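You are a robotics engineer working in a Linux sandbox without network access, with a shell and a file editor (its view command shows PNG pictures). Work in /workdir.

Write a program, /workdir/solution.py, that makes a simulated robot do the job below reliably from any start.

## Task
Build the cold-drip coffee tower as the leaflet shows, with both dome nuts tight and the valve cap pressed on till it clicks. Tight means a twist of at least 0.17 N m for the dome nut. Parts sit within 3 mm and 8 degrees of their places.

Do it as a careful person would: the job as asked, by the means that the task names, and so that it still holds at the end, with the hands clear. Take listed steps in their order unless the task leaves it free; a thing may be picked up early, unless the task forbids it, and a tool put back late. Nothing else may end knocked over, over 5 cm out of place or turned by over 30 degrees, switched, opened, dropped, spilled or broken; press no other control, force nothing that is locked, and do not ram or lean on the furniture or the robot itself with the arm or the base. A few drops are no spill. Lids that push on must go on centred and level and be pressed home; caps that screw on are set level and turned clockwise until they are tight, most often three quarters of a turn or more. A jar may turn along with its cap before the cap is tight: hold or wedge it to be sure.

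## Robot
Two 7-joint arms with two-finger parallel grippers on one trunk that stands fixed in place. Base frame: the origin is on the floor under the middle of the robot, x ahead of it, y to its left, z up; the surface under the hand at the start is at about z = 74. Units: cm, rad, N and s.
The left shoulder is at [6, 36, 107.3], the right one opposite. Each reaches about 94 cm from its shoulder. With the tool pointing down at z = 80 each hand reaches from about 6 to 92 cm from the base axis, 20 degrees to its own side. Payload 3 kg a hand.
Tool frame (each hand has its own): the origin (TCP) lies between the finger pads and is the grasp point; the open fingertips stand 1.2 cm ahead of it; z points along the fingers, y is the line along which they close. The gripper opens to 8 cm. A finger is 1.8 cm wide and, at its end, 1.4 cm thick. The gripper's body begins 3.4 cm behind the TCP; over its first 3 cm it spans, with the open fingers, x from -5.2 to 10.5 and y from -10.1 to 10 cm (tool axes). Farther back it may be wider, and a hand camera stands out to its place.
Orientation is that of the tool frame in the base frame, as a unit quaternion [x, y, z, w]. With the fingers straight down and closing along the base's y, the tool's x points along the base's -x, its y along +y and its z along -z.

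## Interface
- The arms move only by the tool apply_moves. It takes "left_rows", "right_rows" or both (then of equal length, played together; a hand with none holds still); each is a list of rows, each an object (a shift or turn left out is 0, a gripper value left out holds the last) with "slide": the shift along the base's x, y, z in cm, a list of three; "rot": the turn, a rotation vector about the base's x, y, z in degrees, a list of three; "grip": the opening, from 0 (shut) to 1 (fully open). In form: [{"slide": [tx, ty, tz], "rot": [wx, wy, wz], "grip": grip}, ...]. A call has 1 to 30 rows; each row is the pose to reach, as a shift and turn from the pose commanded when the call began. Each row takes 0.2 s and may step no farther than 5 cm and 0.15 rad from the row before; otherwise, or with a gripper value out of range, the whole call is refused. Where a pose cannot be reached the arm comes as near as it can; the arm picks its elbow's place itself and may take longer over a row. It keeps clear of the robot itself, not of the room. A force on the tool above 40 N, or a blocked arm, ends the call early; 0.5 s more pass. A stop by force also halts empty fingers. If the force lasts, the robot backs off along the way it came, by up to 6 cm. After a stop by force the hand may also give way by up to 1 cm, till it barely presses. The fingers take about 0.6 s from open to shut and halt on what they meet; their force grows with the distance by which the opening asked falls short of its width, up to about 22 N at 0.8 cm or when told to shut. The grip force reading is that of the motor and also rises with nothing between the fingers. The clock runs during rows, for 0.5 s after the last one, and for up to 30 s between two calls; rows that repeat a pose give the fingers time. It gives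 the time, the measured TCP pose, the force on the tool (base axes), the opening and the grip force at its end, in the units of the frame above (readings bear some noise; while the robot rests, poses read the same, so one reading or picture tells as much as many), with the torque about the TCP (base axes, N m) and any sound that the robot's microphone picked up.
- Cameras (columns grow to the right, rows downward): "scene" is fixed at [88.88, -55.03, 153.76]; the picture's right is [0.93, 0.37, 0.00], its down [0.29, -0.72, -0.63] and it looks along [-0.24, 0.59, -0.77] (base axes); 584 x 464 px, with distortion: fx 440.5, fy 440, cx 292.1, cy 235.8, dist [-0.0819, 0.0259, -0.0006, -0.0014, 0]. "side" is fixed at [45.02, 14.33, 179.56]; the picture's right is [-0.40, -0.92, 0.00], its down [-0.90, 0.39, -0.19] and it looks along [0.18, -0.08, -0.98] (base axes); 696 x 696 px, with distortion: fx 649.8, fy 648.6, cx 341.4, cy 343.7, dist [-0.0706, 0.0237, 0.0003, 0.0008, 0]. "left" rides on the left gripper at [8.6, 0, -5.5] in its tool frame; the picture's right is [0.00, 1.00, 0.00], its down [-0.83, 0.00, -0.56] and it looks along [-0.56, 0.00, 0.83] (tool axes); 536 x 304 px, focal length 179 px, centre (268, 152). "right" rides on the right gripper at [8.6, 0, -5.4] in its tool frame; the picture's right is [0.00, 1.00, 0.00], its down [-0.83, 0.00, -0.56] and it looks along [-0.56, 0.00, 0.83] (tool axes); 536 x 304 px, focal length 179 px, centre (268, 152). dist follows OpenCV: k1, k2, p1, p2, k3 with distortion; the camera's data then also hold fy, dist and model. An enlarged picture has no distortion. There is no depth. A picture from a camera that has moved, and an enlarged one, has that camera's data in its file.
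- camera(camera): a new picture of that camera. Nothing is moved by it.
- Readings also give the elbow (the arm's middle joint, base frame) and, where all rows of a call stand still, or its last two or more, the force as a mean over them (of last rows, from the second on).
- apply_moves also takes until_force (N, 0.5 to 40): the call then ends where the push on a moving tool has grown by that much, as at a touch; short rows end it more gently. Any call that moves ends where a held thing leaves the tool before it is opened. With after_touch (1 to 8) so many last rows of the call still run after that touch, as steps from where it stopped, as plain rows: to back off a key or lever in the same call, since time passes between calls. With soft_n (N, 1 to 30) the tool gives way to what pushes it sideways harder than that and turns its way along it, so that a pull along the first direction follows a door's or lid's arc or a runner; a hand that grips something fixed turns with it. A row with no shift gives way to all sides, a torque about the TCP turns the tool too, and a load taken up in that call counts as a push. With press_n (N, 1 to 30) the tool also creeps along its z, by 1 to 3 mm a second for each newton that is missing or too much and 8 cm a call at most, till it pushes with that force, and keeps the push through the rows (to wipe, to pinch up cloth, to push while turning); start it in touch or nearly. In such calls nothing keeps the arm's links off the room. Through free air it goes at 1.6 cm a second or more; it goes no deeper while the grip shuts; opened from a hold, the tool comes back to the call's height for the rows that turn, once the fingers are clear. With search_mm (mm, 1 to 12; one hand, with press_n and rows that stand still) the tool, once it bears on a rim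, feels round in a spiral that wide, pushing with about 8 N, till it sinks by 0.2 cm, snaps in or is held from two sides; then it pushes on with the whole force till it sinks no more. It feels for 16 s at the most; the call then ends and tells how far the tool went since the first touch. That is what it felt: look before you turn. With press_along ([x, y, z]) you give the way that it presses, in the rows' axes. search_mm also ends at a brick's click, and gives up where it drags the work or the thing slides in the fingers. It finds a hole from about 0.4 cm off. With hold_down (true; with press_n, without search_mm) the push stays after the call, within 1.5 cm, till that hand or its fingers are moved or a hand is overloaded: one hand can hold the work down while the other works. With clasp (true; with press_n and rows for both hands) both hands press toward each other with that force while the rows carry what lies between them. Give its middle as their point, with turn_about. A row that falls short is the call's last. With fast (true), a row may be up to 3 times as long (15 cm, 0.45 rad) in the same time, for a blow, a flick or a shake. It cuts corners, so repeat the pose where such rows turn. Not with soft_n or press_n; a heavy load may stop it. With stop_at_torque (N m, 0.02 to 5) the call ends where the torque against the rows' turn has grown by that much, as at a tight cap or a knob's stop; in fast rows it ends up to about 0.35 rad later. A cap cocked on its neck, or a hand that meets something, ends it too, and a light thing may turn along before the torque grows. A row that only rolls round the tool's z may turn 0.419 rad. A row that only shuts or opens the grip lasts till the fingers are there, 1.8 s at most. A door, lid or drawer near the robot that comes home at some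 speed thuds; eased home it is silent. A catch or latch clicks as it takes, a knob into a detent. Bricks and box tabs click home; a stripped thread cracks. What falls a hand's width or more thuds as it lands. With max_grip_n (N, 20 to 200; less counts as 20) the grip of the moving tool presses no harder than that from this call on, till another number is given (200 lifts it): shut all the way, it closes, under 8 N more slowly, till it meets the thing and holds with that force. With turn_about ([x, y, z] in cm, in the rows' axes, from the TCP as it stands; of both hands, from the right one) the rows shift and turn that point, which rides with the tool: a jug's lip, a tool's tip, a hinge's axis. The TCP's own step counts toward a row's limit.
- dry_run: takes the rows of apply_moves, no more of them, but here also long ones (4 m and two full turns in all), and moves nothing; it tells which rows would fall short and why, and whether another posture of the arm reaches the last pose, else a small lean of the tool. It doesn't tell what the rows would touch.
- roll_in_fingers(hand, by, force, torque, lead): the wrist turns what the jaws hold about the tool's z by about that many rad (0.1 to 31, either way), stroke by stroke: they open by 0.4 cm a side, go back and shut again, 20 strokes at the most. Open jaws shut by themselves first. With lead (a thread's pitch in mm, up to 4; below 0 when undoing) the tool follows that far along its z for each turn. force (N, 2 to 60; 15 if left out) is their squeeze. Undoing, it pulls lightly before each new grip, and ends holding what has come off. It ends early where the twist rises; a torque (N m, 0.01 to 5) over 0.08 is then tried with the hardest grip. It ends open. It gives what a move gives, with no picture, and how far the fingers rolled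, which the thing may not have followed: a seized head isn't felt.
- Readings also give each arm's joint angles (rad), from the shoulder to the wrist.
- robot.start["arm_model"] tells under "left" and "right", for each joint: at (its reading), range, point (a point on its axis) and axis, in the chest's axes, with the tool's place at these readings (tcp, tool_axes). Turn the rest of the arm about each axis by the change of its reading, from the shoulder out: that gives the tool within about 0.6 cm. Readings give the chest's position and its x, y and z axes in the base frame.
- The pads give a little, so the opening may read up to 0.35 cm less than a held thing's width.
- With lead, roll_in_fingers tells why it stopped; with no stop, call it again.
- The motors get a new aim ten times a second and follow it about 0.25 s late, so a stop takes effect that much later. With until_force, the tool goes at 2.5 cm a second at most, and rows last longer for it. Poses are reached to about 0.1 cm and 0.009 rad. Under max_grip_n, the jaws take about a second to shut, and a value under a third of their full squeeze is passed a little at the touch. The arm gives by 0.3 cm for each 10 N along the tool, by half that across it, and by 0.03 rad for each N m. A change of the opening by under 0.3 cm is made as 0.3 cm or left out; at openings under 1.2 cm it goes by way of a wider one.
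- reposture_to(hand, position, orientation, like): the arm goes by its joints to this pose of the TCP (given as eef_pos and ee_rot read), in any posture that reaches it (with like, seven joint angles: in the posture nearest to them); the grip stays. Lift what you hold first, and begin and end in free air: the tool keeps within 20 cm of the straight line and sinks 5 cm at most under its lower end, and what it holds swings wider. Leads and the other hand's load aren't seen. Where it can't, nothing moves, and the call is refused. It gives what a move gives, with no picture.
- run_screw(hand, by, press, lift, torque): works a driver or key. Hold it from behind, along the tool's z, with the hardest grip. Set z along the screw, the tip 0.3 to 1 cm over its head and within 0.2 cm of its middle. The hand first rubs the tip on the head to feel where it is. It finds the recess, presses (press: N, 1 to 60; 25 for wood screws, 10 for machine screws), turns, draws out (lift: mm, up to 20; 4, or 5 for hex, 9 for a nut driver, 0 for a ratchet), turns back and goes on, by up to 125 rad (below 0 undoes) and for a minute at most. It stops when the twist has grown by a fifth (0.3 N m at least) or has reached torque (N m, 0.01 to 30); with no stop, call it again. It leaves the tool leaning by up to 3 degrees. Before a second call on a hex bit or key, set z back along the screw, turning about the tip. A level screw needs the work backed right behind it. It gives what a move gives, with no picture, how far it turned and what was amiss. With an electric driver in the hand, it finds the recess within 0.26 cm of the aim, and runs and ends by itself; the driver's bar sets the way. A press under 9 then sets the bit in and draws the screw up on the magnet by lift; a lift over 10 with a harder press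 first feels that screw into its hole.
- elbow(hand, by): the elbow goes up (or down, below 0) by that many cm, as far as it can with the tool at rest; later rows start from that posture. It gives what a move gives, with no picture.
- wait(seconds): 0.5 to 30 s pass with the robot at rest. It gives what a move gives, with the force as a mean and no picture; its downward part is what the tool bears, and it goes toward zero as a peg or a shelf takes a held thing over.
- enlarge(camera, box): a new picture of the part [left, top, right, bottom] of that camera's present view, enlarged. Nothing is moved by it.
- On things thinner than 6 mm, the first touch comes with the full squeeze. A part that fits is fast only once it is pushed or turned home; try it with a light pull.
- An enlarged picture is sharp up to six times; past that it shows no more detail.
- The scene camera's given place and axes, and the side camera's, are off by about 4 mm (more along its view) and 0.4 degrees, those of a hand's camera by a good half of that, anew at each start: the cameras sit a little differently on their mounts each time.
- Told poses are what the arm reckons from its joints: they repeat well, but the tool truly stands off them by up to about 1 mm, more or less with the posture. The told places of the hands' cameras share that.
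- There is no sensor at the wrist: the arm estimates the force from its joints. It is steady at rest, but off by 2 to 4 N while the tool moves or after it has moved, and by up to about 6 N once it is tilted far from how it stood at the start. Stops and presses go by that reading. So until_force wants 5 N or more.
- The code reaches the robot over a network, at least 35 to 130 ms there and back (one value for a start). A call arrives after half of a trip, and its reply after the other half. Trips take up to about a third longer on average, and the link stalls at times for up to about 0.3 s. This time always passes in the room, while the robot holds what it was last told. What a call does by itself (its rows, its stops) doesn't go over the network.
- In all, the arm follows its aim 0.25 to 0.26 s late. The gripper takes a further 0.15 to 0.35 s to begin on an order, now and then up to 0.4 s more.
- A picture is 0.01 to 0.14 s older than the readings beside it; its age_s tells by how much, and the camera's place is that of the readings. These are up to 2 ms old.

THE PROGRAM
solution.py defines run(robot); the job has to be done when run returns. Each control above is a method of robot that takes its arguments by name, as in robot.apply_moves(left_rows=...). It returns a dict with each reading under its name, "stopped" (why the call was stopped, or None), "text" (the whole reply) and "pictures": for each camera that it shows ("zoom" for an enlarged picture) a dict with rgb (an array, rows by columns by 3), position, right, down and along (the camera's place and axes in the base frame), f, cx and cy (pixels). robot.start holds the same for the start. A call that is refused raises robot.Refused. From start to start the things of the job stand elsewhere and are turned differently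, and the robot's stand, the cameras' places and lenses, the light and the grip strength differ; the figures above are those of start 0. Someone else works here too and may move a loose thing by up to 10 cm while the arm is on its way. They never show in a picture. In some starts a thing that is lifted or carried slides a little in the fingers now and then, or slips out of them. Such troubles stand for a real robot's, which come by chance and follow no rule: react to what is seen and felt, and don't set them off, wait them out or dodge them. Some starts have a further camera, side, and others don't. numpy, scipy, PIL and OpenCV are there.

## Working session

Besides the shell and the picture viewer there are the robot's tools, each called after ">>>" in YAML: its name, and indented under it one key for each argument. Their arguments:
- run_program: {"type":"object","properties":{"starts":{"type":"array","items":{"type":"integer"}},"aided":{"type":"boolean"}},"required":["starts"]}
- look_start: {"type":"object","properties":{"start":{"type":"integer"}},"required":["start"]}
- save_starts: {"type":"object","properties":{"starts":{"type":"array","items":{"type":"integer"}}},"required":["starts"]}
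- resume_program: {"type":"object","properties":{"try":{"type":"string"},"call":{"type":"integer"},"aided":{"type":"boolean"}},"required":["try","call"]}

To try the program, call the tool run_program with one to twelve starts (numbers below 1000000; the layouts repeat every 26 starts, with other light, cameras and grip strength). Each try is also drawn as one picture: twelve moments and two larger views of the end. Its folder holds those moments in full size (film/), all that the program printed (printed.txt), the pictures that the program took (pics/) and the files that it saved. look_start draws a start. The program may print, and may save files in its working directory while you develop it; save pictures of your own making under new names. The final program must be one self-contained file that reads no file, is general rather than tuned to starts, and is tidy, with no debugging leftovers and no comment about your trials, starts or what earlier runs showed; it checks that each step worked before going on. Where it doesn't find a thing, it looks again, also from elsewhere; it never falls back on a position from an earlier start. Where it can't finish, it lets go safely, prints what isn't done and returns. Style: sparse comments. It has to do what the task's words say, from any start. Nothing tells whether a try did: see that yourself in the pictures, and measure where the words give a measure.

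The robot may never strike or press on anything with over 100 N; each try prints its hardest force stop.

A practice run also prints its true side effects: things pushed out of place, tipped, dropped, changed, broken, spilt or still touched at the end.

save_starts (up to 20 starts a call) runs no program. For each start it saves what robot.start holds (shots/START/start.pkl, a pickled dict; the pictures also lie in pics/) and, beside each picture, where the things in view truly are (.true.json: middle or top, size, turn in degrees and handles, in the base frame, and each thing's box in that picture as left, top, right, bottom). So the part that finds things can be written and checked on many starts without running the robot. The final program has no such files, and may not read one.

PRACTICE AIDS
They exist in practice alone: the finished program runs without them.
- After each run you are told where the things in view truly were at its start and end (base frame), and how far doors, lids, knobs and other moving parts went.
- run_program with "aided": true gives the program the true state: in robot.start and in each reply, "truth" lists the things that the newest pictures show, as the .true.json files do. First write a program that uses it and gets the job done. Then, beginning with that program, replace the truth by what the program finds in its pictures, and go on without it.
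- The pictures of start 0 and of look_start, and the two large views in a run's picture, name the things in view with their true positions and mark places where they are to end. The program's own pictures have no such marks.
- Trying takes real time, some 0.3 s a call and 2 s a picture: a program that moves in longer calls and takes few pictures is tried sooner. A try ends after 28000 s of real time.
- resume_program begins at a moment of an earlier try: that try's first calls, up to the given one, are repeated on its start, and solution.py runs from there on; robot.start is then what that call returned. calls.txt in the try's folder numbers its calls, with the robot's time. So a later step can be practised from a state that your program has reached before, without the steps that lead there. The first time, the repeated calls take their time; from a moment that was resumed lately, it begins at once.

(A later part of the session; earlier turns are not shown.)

```bash
cd /workdir && cat dev/p1_geom.py dev/p2_parts.py
```

```text
"""Builds the cold-drip coffee tower with two arms. Units: cm, degrees, N."""
from copy import copy
from dataclasses import dataclass, replace
from functools import cache
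from itertools import accumulate, product

import cv2
import numpy as np
from scipy.spatial.distance import cdist
from scipy.spatial.transform import Rotation

TABLE = 74.0
HANDS = ('left', 'right')
X, Y, Z = np.eye(3)
DOWN = np.diag([-1.0, 1.0, -1.0])
CAMERA_AT, CAMERA_AXIS = np.array([8.6, 0, -5.5]), np.array([-0.562, 0, 0.827])


class Trouble(Exception):
    """A step did not work out."""


class Lost(Trouble):
    """A thing is not where it was thought to be."""


# ---------------------------------------------------------------- geometry

def unit(v):
    return v / (np.linalg.norm(v, axis=-1, keepdims=True) + 1e-12)


def spin(axis, degrees):
    return Rotation.from_rotvec(np.multiply.outer(np.radians(degrees), axis)).as_matrix()


def pose(p=(0, 0, 0), R=np.eye(3)):
    T = np.zeros(np.broadcast_shapes(np.shape(p)[:-1], np.shape(R)[:-2]) + (4, 4))
    T[..., :3, :3], T[..., :3, 3], T[..., 3, 3] = R, p, 1
    return T


def inverse(T):
    R = np.swapaxes(T[..., :3, :3], -1, -2)
    return pose(-(R @ T[..., :3, 3:])[..., 0], R)


def carry(T, points):
    return np.asarray(points, float) @ np.swapaxes(T[..., :3, :3], -1, -2) + (
        T[..., None, :3, 3] if np.ndim(points) > 1 else T[..., :3, 3])


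def shifted(T, by):
    return pose(T[..., :3, 3] + by, T[..., :3, :3])


def lifted(T, z):
    return shifted(T, max(z - T[2, 3], 0) * Z)


def turned(T, R, about):
    return pose(R @ (T[:3, 3] - about) + about, R @ T[:3, :3])


def rotvec(R):
    return Rotation.from_matrix(R.reshape(-1, 3, 3)).as_rotvec().reshape(R.shape[:-1])


def difference(A, B):
    """Shift and rotation vector that lead from pose A to pose B."""
    return B[..., :3, 3] - A[..., :3, 3], rotvec(B[..., :3, :3] @ np.swapaxes(A[..., :3, :3], -1, -2))


def between(A, B, share):
    d, w = difference(A, B)
    return pose(A[:3, 3] + np.outer(share, d), Rotation.from_rotvec(np.outer(share, w)).as_matrix() @ A[:3, :3])


def angle(a, b):
    return np.degrees(np.arccos(np.clip(np.sum(unit(a) * unit(b), -1), -1, 1)))


def yaw_of(T):
    return np.degrees(np.arctan2(T[1, 0], T[0, 0]))


@dataclass(frozen=True)
class Solid:
    """Upright prism with half sides a, b and corner radius r. Its edges say what a picture
    shows of it: t(op), b(ottom), s(ides), or only its o(utline)."""
    a: float
    b: float
    r: float
    z0: float
    z1: float
    tone: str
    edges: str = 'tbs'
    x: float = 0.0
    y: float = 0.0
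    holes: tuple = ()

    @property
    def clear(self):
        return self.tone == 'glass' or self.tone in RINGS

    def rim(self, step):
        """Points round the prism, with their outward normals."""
        a, b, points, normals = self.a - self.r, self.b - self.r, [], []
        corners = np.array([[a, b], [-a, b], [-a, -b], [a, -b], [a, b]])
        for k in range(4):
            n = int(np.ceil(self.r * np.pi / 2 / min(step, 0.3 * self.r + 1e-6)))
            m = int(np.ceil(np.abs(corners[k + 1] - corners[k]).sum() / step))
            share = np.r_[np.zeros(n), (np.arange(m) + 0.5) / max(m, 1)]
            phi = np.pi / 2 * (k + np.r_[(np.arange(n) + 0.5) / max(n, 1), np.ones(m)])
            normals.append(np.c_[np.cos(phi), np.sin(phi)])
            points.append(corners[k] + np.outer(share, corners[k + 1] - corners[k]) + self.r * normals[-1])
        return np.vstack(points) + (self.x, self.y), np.vstack(normals)

    def distance(self, points):
        d = np.abs(points[..., :2] - (self.x, self.y)) - (self.a - self.r, self.b - self.r)
        side = np.hypot(*np.moveaxis(np.maximum(d, 0), -1, 0)) + np.minimum(d.max(-1), 0) - self.r
        end = np.maximum(self.z0 - points[..., 2], points[..., 2] - self.z1)
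        return np.hypot(np.maximum(side, 0), np.maximum(end, 0)) + np.minimum(np.maximum(side, end), 0)

    def span(self, eye, rays, grow):
        """Where the rays from the eye enter and leave the prism."""
        sides = 20 if self.r else 4
        phi = np.arange(sides) * 2 * np.pi / sides
        normals = np.vstack([np.c_[np.cos(phi), np.sin(phi), 0 * phi], Z, -Z])
        reach = np.abs(normals[:-2, :2]) @ (self.a - self.r, self.b - self.r) + 0.988 * self.r
        room = np.r_[reach, self.z1, -self.z0] + grow - normals @ (eye - (self.x, self.y, 0))
        rate = rays @ normals.T
        t = room / np.where(np.abs(rate) < 1e-9, 1e-9, rate)
        return np.where(rate <= -1e-9, t, 0).max(1), np.where(rate > -1e-9, t, np.inf).min(1)

    def blocks(self, eye, rays, grow, end=1.0):
        enter, leave = self.span(eye, rays, grow)
        leave = np.minimum(leave, end)
        hit = enter < leave
        for hole in self.holes:
            first, last = hole.span(eye, rays, 0.05)
            hit &= (first > enter) | (last < leave)
        return hit


def block(a, b, z0, z1, tone, edges='tbs', r=0.0, **more):
    return Solid(a, b, r, z0, z1, tone, edges, **more)


def disc(r, z0, z1, tone, edges='tbs', **more):
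    return Solid(r, r, r, z0, z1, tone, edges, **more)


# ---------------------------------------------------------------- the kit

POST_X = 6.8
NOZZLE = (disc(0.35, 0, 0.8, 'brass', 'o'), disc(1.35, 1.15, 2.6, 'brass', 'bs'))
SHAPES = {
    'base': (block(9.5, 5, 0.08, 2.8, 'white', holes=(disc(3.05, 2.3, 2.8, '', 't'),)),
             block(0.5, 0.5, 2.8, 4.2, 'brass', x=POST_X), block(0.5, 0.5, 2.8, 4.2, 'brass', x=-POST_X)),
    'flask': (disc(2.9, 0.1, 5.6, 'glass', 'bs'), disc(2.92, 4.4, 4.9, 'green', 'tb'),
              disc(2.35, 5.6, 7.8, 'glass', 't')),
    'funnel': (disc(1.95, 0, 0.2, 'white', '', holes=(disc(0.45, 0, 0.2, '', 't'),)),
               disc(2.6, 0.85, 1.62, 'white', 'o', holes=(disc(2.3, 0.85, 1.62, '', ''),))),
    'lower post': (block(1, 1, 0.08, 11.0, 'dark'), block(0.5, 0.5, 11.0, 13.7, 'dark', 'ts')),
    'shelf': (block(8.5, 2.8, 0, 1.2, 'dark', r=0.9, holes=(
        disc(1.46, 0, 1.2, ''), block(0.62, 0.62, 0, 1.2, '', x=POST_X), block(0.62, 0.62, 0, 1.2, '', x=-POST_X))),),
    'glass': NOZZLE + (disc(2.6, 2.6, 8.4, 'glass'), disc(2.62, 6.95, 7.4, 'red', 'tb')),
    'filter': (disc(2.2, 0, 0.6, 'grain', 'o'), disc(0.3, 0.6, 3.1, 'white', ''), disc(0.68, 3.1, 4.42, 'black', 'o')),
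    'sieve': (disc(2.2, 0, 0.6, 'white', ''), disc(2.75, 0.6, 1.46, 'white', holes=(disc(2.45, 0.8, 1.46, '', 't'),))),
    'upper post': (block(1, 1, 0.08, 10.0, 'dark'), block(0.5, 0.5, 10.0, 11.0, 'dark', 'ts'),
                   disc(0.25, 11.0, 12.2, 'brass', 'ts')),
    'nut': (disc(1.22, 0.04, 1.33, 'brass', 'o'), disc(0.9, 1.33, 1.55, 'brass', 'o'), disc(0.4, 1.55, 1.8, 'brass', '')),
    'tank': NOZZLE + (disc(2.9, 2.6, 9.6, 'glass'), disc(2.92, 8.0, 8.5, 'blue', 'tb')),
    'needle': (disc(0.4, 0.6, 5.8, 'brass', 's'), disc(0.6, 5.9, 10.5, 'brass', 'o'),
               disc(0.45, 10.5, 10.8, 'brass', 't'), disc(0.15, 0, 0.6, 'brass', '')),
    'lid': (disc(2.52, 0, 0.7, 'dark', 'o', holes=(disc(0.68, 0, 0.7, '', ''),)),
            disc(2.9, 0.7, 1.6, 'dark', holes=(disc(0.68, 0.7, 1.6, '', 't'),))),
    'cap': (disc(1.2, 0, 1.8, 'black'),),
    'holder': (block(8.5, 3.5, 0, 3.5, 'oak', holes=(disc(1.45, 0, 3.5, '', 't', x=4.6),
                                                     disc(1.45, 0, 3.5, '', 't', x=-4.6))),),
    'rest': (block(0.5, 7.85, 0, 1.4, 'oak', x=4.1), block(0.5, 7.85, 0, 1.4, 'oak', x=-4.1)),
    'rack': (block(11.3, 3.2, 0, 1.0, 'oak'), block(2.1, 3.2, 1.0, 3.5, 'oak', x=9.2)),
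    'leaflet': (block(14.85, 21, 0, 0.1, 'white', 't'), block(9, 19, -12, -0.2, '', '')),
}
RACKED = (('lower post', -9.2, 1.0), ('lower post', -4.6, 1.0), ('upper post', 0.0, 1.0),
          ('upper post', 4.6, 1.0), ('needle', 9.3, 0.4))
SHAPES['full rack'] = SHAPES['rack'] + tuple(replace(s, x=x, z0=max(s.z0 + z, 1.0), z1=s.z1 + z + 0.1)
                                             for kind, x, z in RACKED for s in SHAPES[kind])
ROUND = ('flask', 'funnel', 'glass', 'filter', 'sieve', 'nut', 'tank', 'needle', 'lid', 'cap')
RINGS = ('green', 'blue', 'red')


@dataclass(frozen=True)
class Grip:
    """How a part is held, how far it goes into its seat, and how far above that it is let go."""
    width: float
    heights: tuple
    depth: float
    gap: float = 1.6
    offsets: tuple = (0,)
    drop: float = 0.0
    stand: float = 0.0


GRIPS = {
    'flask': Grip(5.8, (5.0, 5.6, 3.5), 1.2), 'funnel': Grip(5.2, (1.6, 1.9), 0.8),
    'lower post': Grip(2.0, (10.6, 8.0), 1.5, 1.0), 'shelf': Grip(5.6, (1.45, 1.7, 2.0), 2.7, 0.9, (0, 3, -3, 6, -6)),
    'glass': Grip(5.2, (6.8, 7.6, 3.8), 2.6), 'filter': Grip(1.36, (4.7, 5.0), 3.4, 0.9, drop=2.1),
    'sieve': Grip(5.5, (1.55, 1.85), 0.6), 'upper post': Grip(2.0, (9.5, 7.0), 1.5, 1.0),
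    'nut': Grip(2.5, (1.62, 1.78), 1.0, 1.2, stand=0.65), 'tank': Grip(5.8, (8.0, 8.8, 3.8), 2.6),
    'needle': Grip(1.2, (10.2, 8.5), 8.4, 1.2), 'lid': Grip(5.8, (1.95, 2.15), 3.1),
    'cap': Grip(2.4, (1.45, 1.75), 1.0, stand=0.6),
}
# The leaflet's steps: each part with its place over the base, along it and above the table.
STEPS = (('flask', 0, 2.3), ('funnel', 0, 9.3), ('lower post', 1, 2.8), ('lower post', -1, 2.8),
         ('shelf', 0, 13.8), ('glass', 0, 12.4), ('filter', 0, 15.45), ('sieve', 0, 20.2),
         ('upper post', 1, 15.0), ('upper post', -1, 15.0), ('shelf', 0, 25.0), ('nut', 1, 26.2),
         ('nut', -1, 26.2), ('tank', 0, 23.6), ('needle', 0, 24.8), ('lid', 0, 32.5), ('cap', 0, 34.6))
# What each step's part is set on, counted from the base as 0.
PARENTS = ((0,), (1,), (0,), (0,), (3, 4), (5,), (6,), (6,), (5,), (5,), (9, 10), (9,), (10,), (11,), (14,),
           (15, 14), (15,))


class Body:
    def __init__(self, kind, T=None, solids=None):
        self.kind, self.T = kind, T
        self.solids = solids or SHAPES[kind]
        self.height = max(s.z1 for s in self.solids)
        self.width = max(np.hypot(abs(s.x) + s.a - s.r, abs(s.y) + s.b - s.r) + s.r for s in self.solids)
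        self.radius = np.hypot(self.width, self.height / 2)

    def at(self, T):
        return Body(self.kind, T, self.solids)

    @property
    def centre(self):
        return self.T[:3, 3] + self.T[:3, 2] * self.height / 2

    @property
    def fair_share(self):
        """The least share of its edges that pictures bear out where the body truly is."""
        return 0.3 if any(s.tone in ('glass', 'grain') for s in self.solids) else 0.42

    def distance(self, points):
        local = (points - self.T[:3, 3]) @ self.T[:3, :3]
        return np.min([solid.distance(local) for solid in self.solids], 0)

    def skin(self):
        return np.vstack([carry(self.T, np.insert(s.rim(1.5)[0][::2 if s.r == s.a else 1], 2, z, 1))
                          for s in self.solids for z in np.linspace(s.z0, s.z1, 2 + int((s.z1 - s.z0) / 2.5))])

    def hull(self, solid, step=2.0, grow=0.0):
        xy, normal = solid.rim(step)
        if not solid.r:
            xy, normal = np.array(list(product((1, -1), (1, -1)))), 0
            xy = xy * (solid.a + grow, solid.b + grow) + (solid.x, solid.y)
        return carry(self.T, [[*p, z] for p in xy + grow * normal for z in (solid.z0, solid.z1)])

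    def hides(self, eye, points, grow=-0.04, end=1.0, glass=False):
        hit, middle = np.zeros(len(points), bool), self.centre - eye
        near = np.square(unit(points - eye) @ middle) > middle @ middle - (self.radius + 0.5) ** 2
        if near.any():
            back = inverse(self.T)
            for solid in self.solids:
                if glass or not solid.clear:
                    hit[near] |= solid.blocks(carry(back, eye), (points[near] - eye) @ self.T[:3, :3], grow, end)
        return hit

    def edges(self, eye, step):
        """The edges seen from the eye: points, outward directions, tones, and which lie on the outline."""
        local, found = carry(inverse(self.T), eye), []

        def add(s, points, along, middle):
            out = unit(np.cross(along, points - local))
            out *= np.sign(np.sum(out * (points - middle), 1, keepdims=True) + 1e-9)
            found.append((points, out, np.full(len(points), s.tone, 'U5'), np.full(len(points), s.edges == 'o')))

        for s in self.solids + tuple(hole for s in self.solids for hole in s.holes):
            middle, (xy, normal) = np.array([s.x, s.y, (s.z0 + s.z1) / 2]), s.rim(step)
            for letter, z in (('t', s.z1), ('b', s.z0)):
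                if letter in s.edges or s.edges == 'o':
                    add(s, np.c_[xy, np.full(len(xy), z)], np.c_[-normal[:, 1], normal[:, 0], 0 * xy[:, 0]], middle)
            if ('s' in s.edges or s.edges == 'o') and s.r in (0, s.a):
                feet = np.array(list(product((s.a, -s.a), (s.b, -s.b))))
                if s.r:
                    to = local[:2] - middle[:2]
                    phi = np.arctan2(to[1], to[0]) + np.array([1, -1]) * np.arccos(s.r / max(s.r, np.hypot(*to)))
                    feet = s.r * np.c_[np.cos(phi), np.sin(phi)]
                seen = (s.z1 - s.z0) * max(np.sin(np.radians(angle(local - middle, Z))), 0.2)
                zs = np.linspace(s.z0, s.z1, 2 * int(np.ceil(seen / step)) + 1)[1::2]
                add(s, np.array([[x + s.x, y + s.y, z] for x, y in feet for z in zs]), Z, middle)
        points, out, tone, smooth = (np.concatenate(part) for part in zip(*found))
        points, out = carry(self.T, points), out @ self.T[:3, :3].T
        outline = ~self.hides(eye, points + 0.05 * out, 0, np.inf, glass=True)
        keep = (outline | ~smooth) & ~self.hides(eye, points)
        return points[keep], out[keep], tone[keep], outline[keep]
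```

```bash
cd /workdir && cat dev/p3_view.py dev/p4_find.py
```

```text
# ---------------------------------------------------------------- pictures

def sample(image, uv):
    flat = np.ascontiguousarray(uv, np.float32).reshape(-1, 2)
    rows = np.vstack([flat, np.zeros((1024 - len(flat) % 1024, 2), np.float32)]).reshape(-1, 1024, 2)
    values = cv2.remap(image, rows, None, cv2.INTER_LINEAR)
    return values.reshape((-1,) + image.shape[2:])[:len(flat)].reshape(uv.shape[:-1] + image.shape[2:])


def blur(image, sigma):
    return cv2.GaussianBlur(image, (0, 0), sigma)


def mosaic(wide, tiles):
    """Joins enlarged pictures, each brought to the exposure of the wide one."""
    (h, w), k = tiles[0]['rgb'].shape[:2], wide['f'] / tiles[0]['f']
    cx, cy = (max(tile[c] for tile in tiles) for c in ('cx', 'cy'))
    corners = [(round(cx - tile['cx']), round(cy - tile['cy'])) for tile in tiles]
    rgb = np.zeros((max(v for _, v in corners) + h, max(u for u, _ in corners) + w, 3), np.float32)
    for tile, (u, v) in zip(tiles, corners):
        to_wide = np.array([[k, 0, wide['cx'] - k * tile['cx']], [0, k, wide['cy'] - k * tile['cy']]])
        same = cv2.warpAffine(wide['rgb'], to_wide, (w, h), flags=cv2.WARP_INVERSE_MAP | cv2.INTER_LINEAR)
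        rgb[v:v + h, u:u + w] = tile['rgb'] * np.median((same + 1.0) / (tile['rgb'] + 1.0), (0, 1))
    return dict(tiles[0], rgb=rgb, cx=cx, cy=cy)


# Mean and spread of each material's colour, against that of the wooden table.
TONES = {
    'table': ((-0.08, 0.01, 0.0), (0.22, 0.07, 0.09)),
    'white': ((0.1, -0.3, 0.55), (0.45, 0.15, 0.18)),
    'grain': ((-0.15, -0.19, 0.38), (0.25, 0.09, 0.12)),
    'glass': ((-0.22, -0.2, 0.38), (0.2, 0.12, 0.2)),
    'black': ((-0.9, -0.28, 0.58), (0.35, 0.15, 0.25)),
    'dark': ((-0.95, 0.2, 0.15), (0.4, 0.18, 0.3)),
    'oak': ((-0.45, 0.2, 0.0), (0.3, 0.1, 0.13)),
    'brass': ((-0.4, 0.26, -0.85), (0.4, 0.2, 0.35)),
    'green': ((-0.65, -0.42, 0.2), (0.3, 0.14, 0.17)),
    'blue': ((-0.6, -0.62, 1.1), (0.3, 0.22, 0.3)),
    'red': ((-0.75, 0.45, 0.1), (0.35, 0.25, 0.35)),
}
WOOD = np.array([0.56, -0.83], np.float32)
LEVELS = np.float32(4096)


def likeness(image, mean, spread):
    return np.exp(np.square(image - np.float32(mean)) @ (-0.5 / np.square(np.float32(spread))))


class View:
    """A picture as log brightness and two log colour ratios, with its camera."""

    def __init__(self, picture, mount=np.eye(4), screens=()):
        red, green, blue = np.moveaxis(np.log(picture['rgb'].astype(np.float32) + 16), 2, 0)
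        self.image = np.int16(LEVELS * np.dstack([green, 2 * (red - green), 2 * (blue - green)]))
        self.told = pose(picture['position'], np.array([picture[k] for k in ('right', 'down', 'along')]).T)
        self.T = self.told @ mount
        self.f, self.centre = picture['f'], np.array([picture['cx'], picture['cy']]) - 0.5
        self.size = np.array(self.image.shape[1::-1])
        self.screens, self.slack, self.cache = screens, np.zeros((0, 6)), {}

    @property
    def eye(self):
        return self.T[:3, 3]

    def project(self, points):
        local = (points - self.eye) @ self.T[:3, :3]
        return self.centre + self.f * local[..., :2] / np.maximum(local[..., 2:], 1e-3)

    def shows(self, uv, margin=3):
        return np.all((uv > margin) & (uv < self.size - 1 - margin), -1)

    def scale(self, point):
        return self.f / max((point - self.eye) @ self.T[:3, 2], 1e-3)

    def on_plane(self, uv, z):
        rays = np.insert((uv - self.centre) / self.f, 2, 1, -1) @ self.T[:3, :3].T
        return self.eye + rays * (z - self.eye[2]) / np.minimum(rays[..., 2:], -1e-3)

    def smooth(self, sigma):
        if sigma not in self.cache:
            self.cache[sigma] = blur(self.image, sigma)
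        return self.cache[sigma]

    def tone(self, name):
        """How much each pixel looks like that material rather than like the table, from 0 to 255."""
        if name not in self.cache:
            small = cv2.resize(self.image, None, fx=1 / 8, fy=1 / 8, interpolation=cv2.INTER_AREA) / LEVELS
            weight = likeness(small[..., 1:], WOOD, (0.12, 0.12))[..., None] + 1e-6
            table = overall = np.sum(small * weight, (0, 1)) / weight.sum()
            for _ in range(4):
                weight = likeness(small - table, (0.1, 0, 0), (0.3, 0.09, 0.12))[..., None]
                table = (blur(small * weight, self.f / 70) + 0.03 * overall) / (
                    blur(weight, self.f / 70)[..., None] + 0.03)
            even = blur(self.image, 1.4) / LEVELS - cv2.resize(table, tuple(self.size))
            rival = likeness(even, *TONES['table']) + 0.06
            for tone, colour in TONES.items():
                like = likeness(even, *colour)
                self.cache[tone] = np.uint8(255 * like / (like + rival))
        return self.cache[name]

    def cover(self, bodies):
        """For each pixel, the height of the topmost of these bodies there."""
        heights = np.zeros(self.size[::-1], np.float32)
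        hulls = [(body.hull(s, grow=0.1), body) for body in list(bodies) + list(self.screens) for s in body.solids]
        for points, body in sorted(hulls, key=lambda pair: pair[0][:, 2].max()):
            if ((points - self.eye) @ self.T[:3, 2]).min() > 1:
                outline = cv2.convexHull(np.round(self.project(points)).astype(np.int32))
                cv2.fillConvexPoly(heights, outline, 0.0 if body.kind == 'leaflet' else points[:, 2].max())
        return heights

    def edges(self, body, others, step):
        """The body's edges that this picture shows, with their pixels and normals in the picture."""
        points, out, tone, outline = body.edges(self.eye, step)
        uv = self.project(points)
        keep = self.shows(uv)
        for other, grow in [(o, -0.04) for o in others] + [(o, 0.15) for o in self.screens]:
            keep &= ~other.hides(self.eye, points, grow)
        along = np.cross(out, unit(points - self.eye))
        tangent = unit(self.project(points + 0.01 * along) - uv)
        normal = tangent[:, ::-1] * (1, -1)
        normal *= np.sign(np.sum(normal * (self.project(points + 0.01 * out) - uv), 1, keepdims=True))
        return points[keep], uv[keep], normal[keep], tone[keep], outline[keep]

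    def slopes(self, uv, normal, reach, sigma):
        """Strength of the colour change along each normal, pixel by pixel."""
        steps = np.arange(-reach - 1, reach + 2)
        line = uv[:, None] + steps[:, None] * normal[:, None]
        side = 1.5 * normal[:, None, ::-1] * (1, -1)
        values = sum(sample(self.smooth(sigma), np.clip(line + k * side, 0, self.size - 1)) / (3 * LEVELS)
                     for k in (-1, 0, 1))
        return np.linalg.norm(values[:, 2:] - values[:, :-2], axis=2) * sigma


def nearest_edges(slopes, guess, width):
    """Per line: where the most telling edge near the guess lies, and how far to trust it."""
    reach = slopes.shape[1] // 2
    steps = np.arange(1 - reach, reach)
    left, middle, right = slopes[:, :-2], slopes[:, 1:-1], slopes[:, 2:]
    strength = middle ** 2 / (middle ** 2 + 0.09 ** 2) * ((middle >= left) & (middle > right))
    where = steps + 0.5 * (left - right) / np.minimum(left - 2 * middle + right, -1e-6)
    trust = strength * np.exp(-0.5 * ((where - guess[:, None]) / width[:, None]) ** 2)
    best = np.arange(len(slopes)), np.argmax(trust * (1 + middle), 1)
    return where[best], trust[best]


def pixel_rates(view, points, normal, motions):
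    """How far edge points move along their normals for each motion (turn, shift about the origin)."""
    moved = points[None] + 1e-3 * (np.cross(motions[:, None, :3], points[None]) + motions[:, None, 3:])
    return 1e3 * np.sum((view.project(moved) - view.project(points)) * normal, 2).T


def motions_at(point, turns=(), shifts=()):
    """Small motions, each one standard deviation long: turns in degrees about the point, and shifts."""
    return np.array([np.r_[np.radians(w), np.cross(point, np.radians(w))] for w in turns]
                    + [np.r_[0, 0, 0, d] for d in shifts])


def moved_by(T, motion):
    steps = 8
    step = pose(motion[3:] / steps + np.cross(motion[:3], motion[3:]) / (2 * steps ** 2),
                Rotation.from_rotvec(motion[:3] / steps).as_matrix())
    return np.linalg.matrix_power(step, steps) @ T


def solve_edges(rates, slopes, scale, start, reach):
    """Robust fit of the motions to the edges; the motions count in standard deviations."""
    step = np.zeros(rates.shape[1])
    for width in np.geomspace(reach, 0.035, 7):
        width = np.maximum(width * scale, 0.8)
        where, trust = nearest_edges(slopes, rates @ step, width)
        weight = trust / np.maximum(0.12 * scale, 1.5 * width) ** 2
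        normal = rates.T @ (rates * weight[:, None]) + np.eye(len(step))
        step = np.linalg.solve(normal, rates.T @ (weight * where) - start)
    return step, trust


def fit(body, views, others, motions, reach=0.25):
    """Moves the body till its edges lie on those in the pictures. Gives the share of them that does."""
    views = [copy(view) for view in views]
    slack = np.vstack([np.zeros((0, 6))] + [view.slack for view in views])
    total, share = np.zeros(len(motions) + len(slack)), 0.0
    for reach in (reach, min(reach, 0.12)):
        rows = []
        for view in views:
            scale = view.scale(body.centre)
            points, uv, normal, _, _ = view.edges(body, others, 0.2)
            if len(points):
                rates = pixel_rates(view, points, normal, np.vstack([motions, slack * view.slack.any()]))
                rows.append((rates, view.slopes(uv, normal, 30, 1.4 if scale > 25 else 0.9), np.full(len(uv), scale)))
        if not rows:
            return 0.0
        step, trust = solve_edges(*(np.concatenate(part) for part in zip(*rows)), total, reach)
        total, share = total + step, trust.mean()
        body.T = moved_by(body.T, step[:len(motions)] @ motions)
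        for view in views:
            view.T = moved_by(view.T, -step[len(motions):] @ slack * view.slack.any())
    return share


def best_fit(body, guesses, views, others, motions, reach):
    """Fits the body from where it is thought to be and from other poses, which have to do better."""
    tries = [body.at(T) for T in [body.T] + guesses]
    shares = np.array([fit(seen, views, others, motions, reach) for seen in tries])
    best = np.argmax(shares - 0.06 * (np.arange(len(tries)) > 0))
    body.T = tries[best].T
    return shares[best]


def calibrate(base, views, others):
    """Finds how a camera sits on its mount from views of the base."""
    mount, total = np.eye(4), np.zeros(9)
    own = motions_at(np.zeros(3), 0.1 * np.eye(3), 0.08 * np.eye(3))
    motions = motions_at(base.centre, [Z], [0.6 * X, 0.6 * Y])
    for reach in (0.5, 0.25, 0.1):
        rows = []
        for view in views:
            view.T, scale = view.told @ mount, view.scale(base.centre)
            points, uv, normal, _, _ = view.edges(base, others, 0.3)
            turns, shifts = own[:, :3] @ view.T[:3, :3].T, own[:, 3:] @ view.T[:3, :3].T
            both = np.vstack([motions, -np.c_[turns, shifts + np.cross(view.eye, turns)]])
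            rows.append((pixel_rates(view, points, normal, both), view.slopes(uv, normal, 30, 0.9),
                         np.full(len(points), scale)))
        step, trust = solve_edges(*(np.concatenate(part) for part in zip(*rows)), total, reach)
        total += step
        base.T, mount = moved_by(base.T, step[:3] @ motions), mount @ moved_by(np.eye(4), step[3:] @ own)
    return mount, trust.mean()


# ---------------------------------------------------------------- finding things

CELL = 0.4
WORKTOP = (34, 106, -56, 58)
# The ways in which things are first looked for: roll, pitch and height over the table.
UPRIGHT = ((0, 0, 0),)
VESSEL_RESTS = ((0, 0, 0.4), (0, 55, 0), (0, 90, 0))
USUAL_RESTS = {'glass': VESSEL_RESTS, 'tank': VESSEL_RESTS, 'leaflet': ((0, -60, 0),),
               'shelf': ((0, 0, 0), (0, 0, 1.4), (0, 8, 0), (20, 0, 0))}


class Stack:
    """What several views show on level planes over a part of the table: materials and edges."""
    MARGIN = 80

    def __init__(self, views, known, box):
        self.views, self.covers, self.cache = views, [view.cover(known) for view in views], {}
        self.corner = np.array([box[0], box[2]], float)
        self.shape = int((box[1] - box[0]) / CELL), int((box[3] - box[2]) / CELL)

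    def level(self, view, image, z, outside=0):
        plane = view.T[:3, :3].T @ np.array([CELL * Y, CELL * X, np.r_[self.corner, z] - view.eye]).T
        to_pixels = np.vstack([view.f * plane[:2] + np.outer(view.centre, plane[2]), plane[2]])
        return cv2.warpPerspective(image, to_pixels, self.shape[::-1], borderValue=outside,
                                   flags=cv2.WARP_INVERSE_MAP | cv2.INTER_LINEAR)

    def layer(self, tone, z):
        if (tone, z) not in self.cache:
            total, count = 0, np.zeros(self.shape, np.float32)
            for view, cover in zip(self.views, self.covers):
                seen = cv2.erode(np.uint8(self.level(view, cover, z, 999) < z - 0.1), None)
                if tone == 'edge':
                    down, across = np.gradient(self.level(view, view.smooth(2.0), z) / LEVELS, axis=(0, 1))
                    value = np.sum(np.square(down + 1j * across), 2)
                    value /= np.abs(value) + 0.07 ** 2
                else:
                    value = self.level(view, view.tone(tone), z) / np.float32(255)
                total, count = total + value * seen, count + seen
            self.cache[tone, z] = np.pad(total / np.maximum(count, 1.2), self.MARGIN)
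        return self.cache[tone, z]

    def match(self, T, marks):
        """For every shift over the table, how well all that marks a thing shows."""
        total = 0
        for tone, share, points, weights in marks:
            if tone == 'edge':
                weights = np.square(weights @ T[:2, :3].T @ (1, -1j)) / len(weights)
            score = 0
            for (x, y, z), weight in zip(carry(T, points).tolist(), weights.tolist()):
                i, j = self.MARGIN + round(x / CELL), self.MARGIN + round(y / CELL)
                score += weight * self.layer(tone, round(2 * z) / 2)[i:i + self.shape[0], j:j + self.shape[1]]
            total += share * np.sqrt(np.maximum(score.real, 0))
        return np.square(total / sum(mark[1] for mark in marks))


def marks_of(kind):
    """A thing's upper edges, and points just inside and outside it that should and should not have its colour."""
    marks = []
    for s in SHAPES[kind]:
        if s.tone and s.edges:
            share = np.sqrt((s.a + s.b) * max(s.z1 - s.z0, 2.0)).item()
            xy, normal = (part[::2 if s.r == s.a else 1] for part in s.rim(2.0))
            zs = np.arange(s.z1 - min(0.25, (s.z1 - s.z0) / 2), s.z0, -2.5)
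            inset = 0.05 if s.tone in RINGS else min(0.45, 0.6 * s.a)
            points = np.array([[*p, z] for offset in (-inset, 0.8) for p in xy + offset * normal for z in zs])
            marks.append((s.tone, share, points, np.repeat([2, -2], len(points) // 2) / len(points)))
            if s.a > 2 and not s.clear:
                xy, normal = np.hstack([rim.rim(2.0) for rim in (s,) + s.holes])
                marks.append(('edge', 2 * share, np.insert(xy, 2, s.z1, 1), np.insert(normal, 2, 0, 1)))
    return marks


def resting(kind, rest, yaw):
    """The thing at rest on the table, with its middle over the origin."""
    roll, pitch, lift = rest
    body = Body(kind, pose(R=spin(Z, yaw) @ spin(Y, pitch) @ spin(X, roll)))
    lowest = min(body.hull(s)[:, 2].min() for s in body.solids if s.tone)
    return body.at(shifted(body.T, np.r_[-body.centre[:2], TABLE + lift - lowest]))


def candidates(kind, stack, rests, count):
    marks, found = marks_of(kind), []
    for rest in rests:
        if kind in ROUND:
            yaws = np.arange(0, 360, 15) if rest[1] % 180 else [0]
        else:
            yaws = np.arange(0, 360 if any(rest[:2]) or kind == 'full rack' else 180, 6)
        bodies = [resting(kind, rest, yaw) for yaw in (np.arange(-24, 25, 3) if kind == 'leaflet' else yaws)]
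        scores = np.array([stack.match(body.T, marks) for body in bodies])
        best = scores.max(0)
        for i, j in np.argwhere((best == cv2.dilate(best, np.ones((9, 9)))) & (best > 0.06)):
            body = bodies[scores[:, i, j].argmax()]
            found.append((best[i, j], body.at(shifted(body.T, np.r_[stack.corner + CELL * np.array([i, j]), 0]))))
    found.sort(key=lambda pair: -pair[0])
    return [body for score, body in found[:count] if score > 0.4 * found[0][0]]


def freedom(body, rough=1.0):
    """The motions that a thing on the table may need, to come from a guess to its true pose."""
    along, across = body.T[:3, 2], body.T[:3, 1]
    if body.kind == 'shelf':
        turns, rise = [5 * Z, 6 * body.T[:3, 0], 3 * across], 0.6
    elif angle(along, Z) > 20 and body.kind != 'leaflet':
        turns, rise = [8 * Z, 4 * unit(np.cross(along, Z) + 1e-6 * X)], 0.3
    else:
        turns, rise = [] if body.kind in ROUND else [(1.5 if 'post' in body.kind else 4) * Z], 0.4 if body.kind in ('glass', 'tank') else 0.0
    return motions_at(body.centre, rough * np.array(turns), rough * np.array([0.5 * X, 0.5 * Y, rise * Z]))


def merit(body, views, others):
    """How well the pictures bear the body out, by its edges and its colours: about 1 where it truly is."""
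    edges, colours, ring = [], [], [0.0]
    for view in views:
        scale = view.scale(body.centre)
        points, uv, normal, tones, outline = view.edges(body, others, 0.3)
        slopes = view.slopes(uv, normal, 8, 1.4 if scale > 25 else 0.9)
        edges += list(nearest_edges(slopes, np.zeros(len(uv)), np.full(len(uv), max(0.07 * scale, 1.0)))[1])
        for tone in set(tones) - {''}:
            if tone in RINGS:
                ring.append(np.mean(sample(view.tone(tone), (uv - 0.2 * scale * normal)[tones == tone])) / 255)
            else:
                inside, outside = (sample(view.tone(tone), uv + way * scale * normal) / 255 for way in (-0.3, 0.3))
                colours += list((inside - outside)[outline & (tones == tone)])
    if not colours:
        return 0.0
    seen = min(1.0, len(edges) / len(body.edges(views[0].eye, 0.3)[0]))
    ringed = min(1.0, 0.3 + 3 * max(ring)) if any(s.tone in RINGS for s in body.solids) else 1.0
    return seen * ringed * (np.mean(edges) + 0.7 * np.mean(colours))


def refit(body, views, others, rough=1.0):
    """Fits a thing on the table to the nearest views that show it, and gives its merit."""
    near = sorted((view for view in views if view.shows(view.project(body.centre), -20 * body.radius)),
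                  key=lambda view: np.linalg.norm(view.eye - body.centre))[:4]
    for reach in (0.5, 0.3):
        fit(body, near, others, freedom(body, rough), reach)
    return merit(body, [view for view in near if not view.slack.any()], others)


def search(kind, views, known, box=WORKTOP, rests=None, count=7):
    """The likeliest poses of a thing that is none of the known ones, best first, each with its merit."""
    found = []
    for body in candidates(kind, Stack(views, known, box), rests or USUAL_RESTS.get(kind, UPRIGHT), count):
        worth = refit(body, views, known)
        if all(o.distance(body.centre) > 0.3 for o in known):
            found.append((worth, body))
    return sorted(found, key=lambda pair: -pair[0])


def clutter_map(views, known):
    """For each cell of the table, the distance to the nearest thing on it that is not known."""
    stack, inner = Stack(views, [], WORKTOP), slice(Stack.MARGIN, -Stack.MARGIN)
    cells = np.insert(stack.corner + CELL * np.moveaxis(np.indices(stack.shape), 0, -1), 2, TABLE + 0.5, -1)
    marked = (stack.layer('table', TABLE + 0.5) < 0.15) | (np.abs(stack.layer('edge', TABLE + 1.5)) > 0.55)
    marked = marked[inner, inner].copy()
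    for body in known:
        if body.kind != 'shelf':
            marked &= body.distance(cells) > 1.5 + 0.25 * body.height
    marked = cv2.morphologyEx(np.uint8(marked), cv2.MORPH_OPEN, np.ones((2, 2)))
    return CELL * cv2.distanceTransform(1 - marked, cv2.DIST_L2, 3)
```

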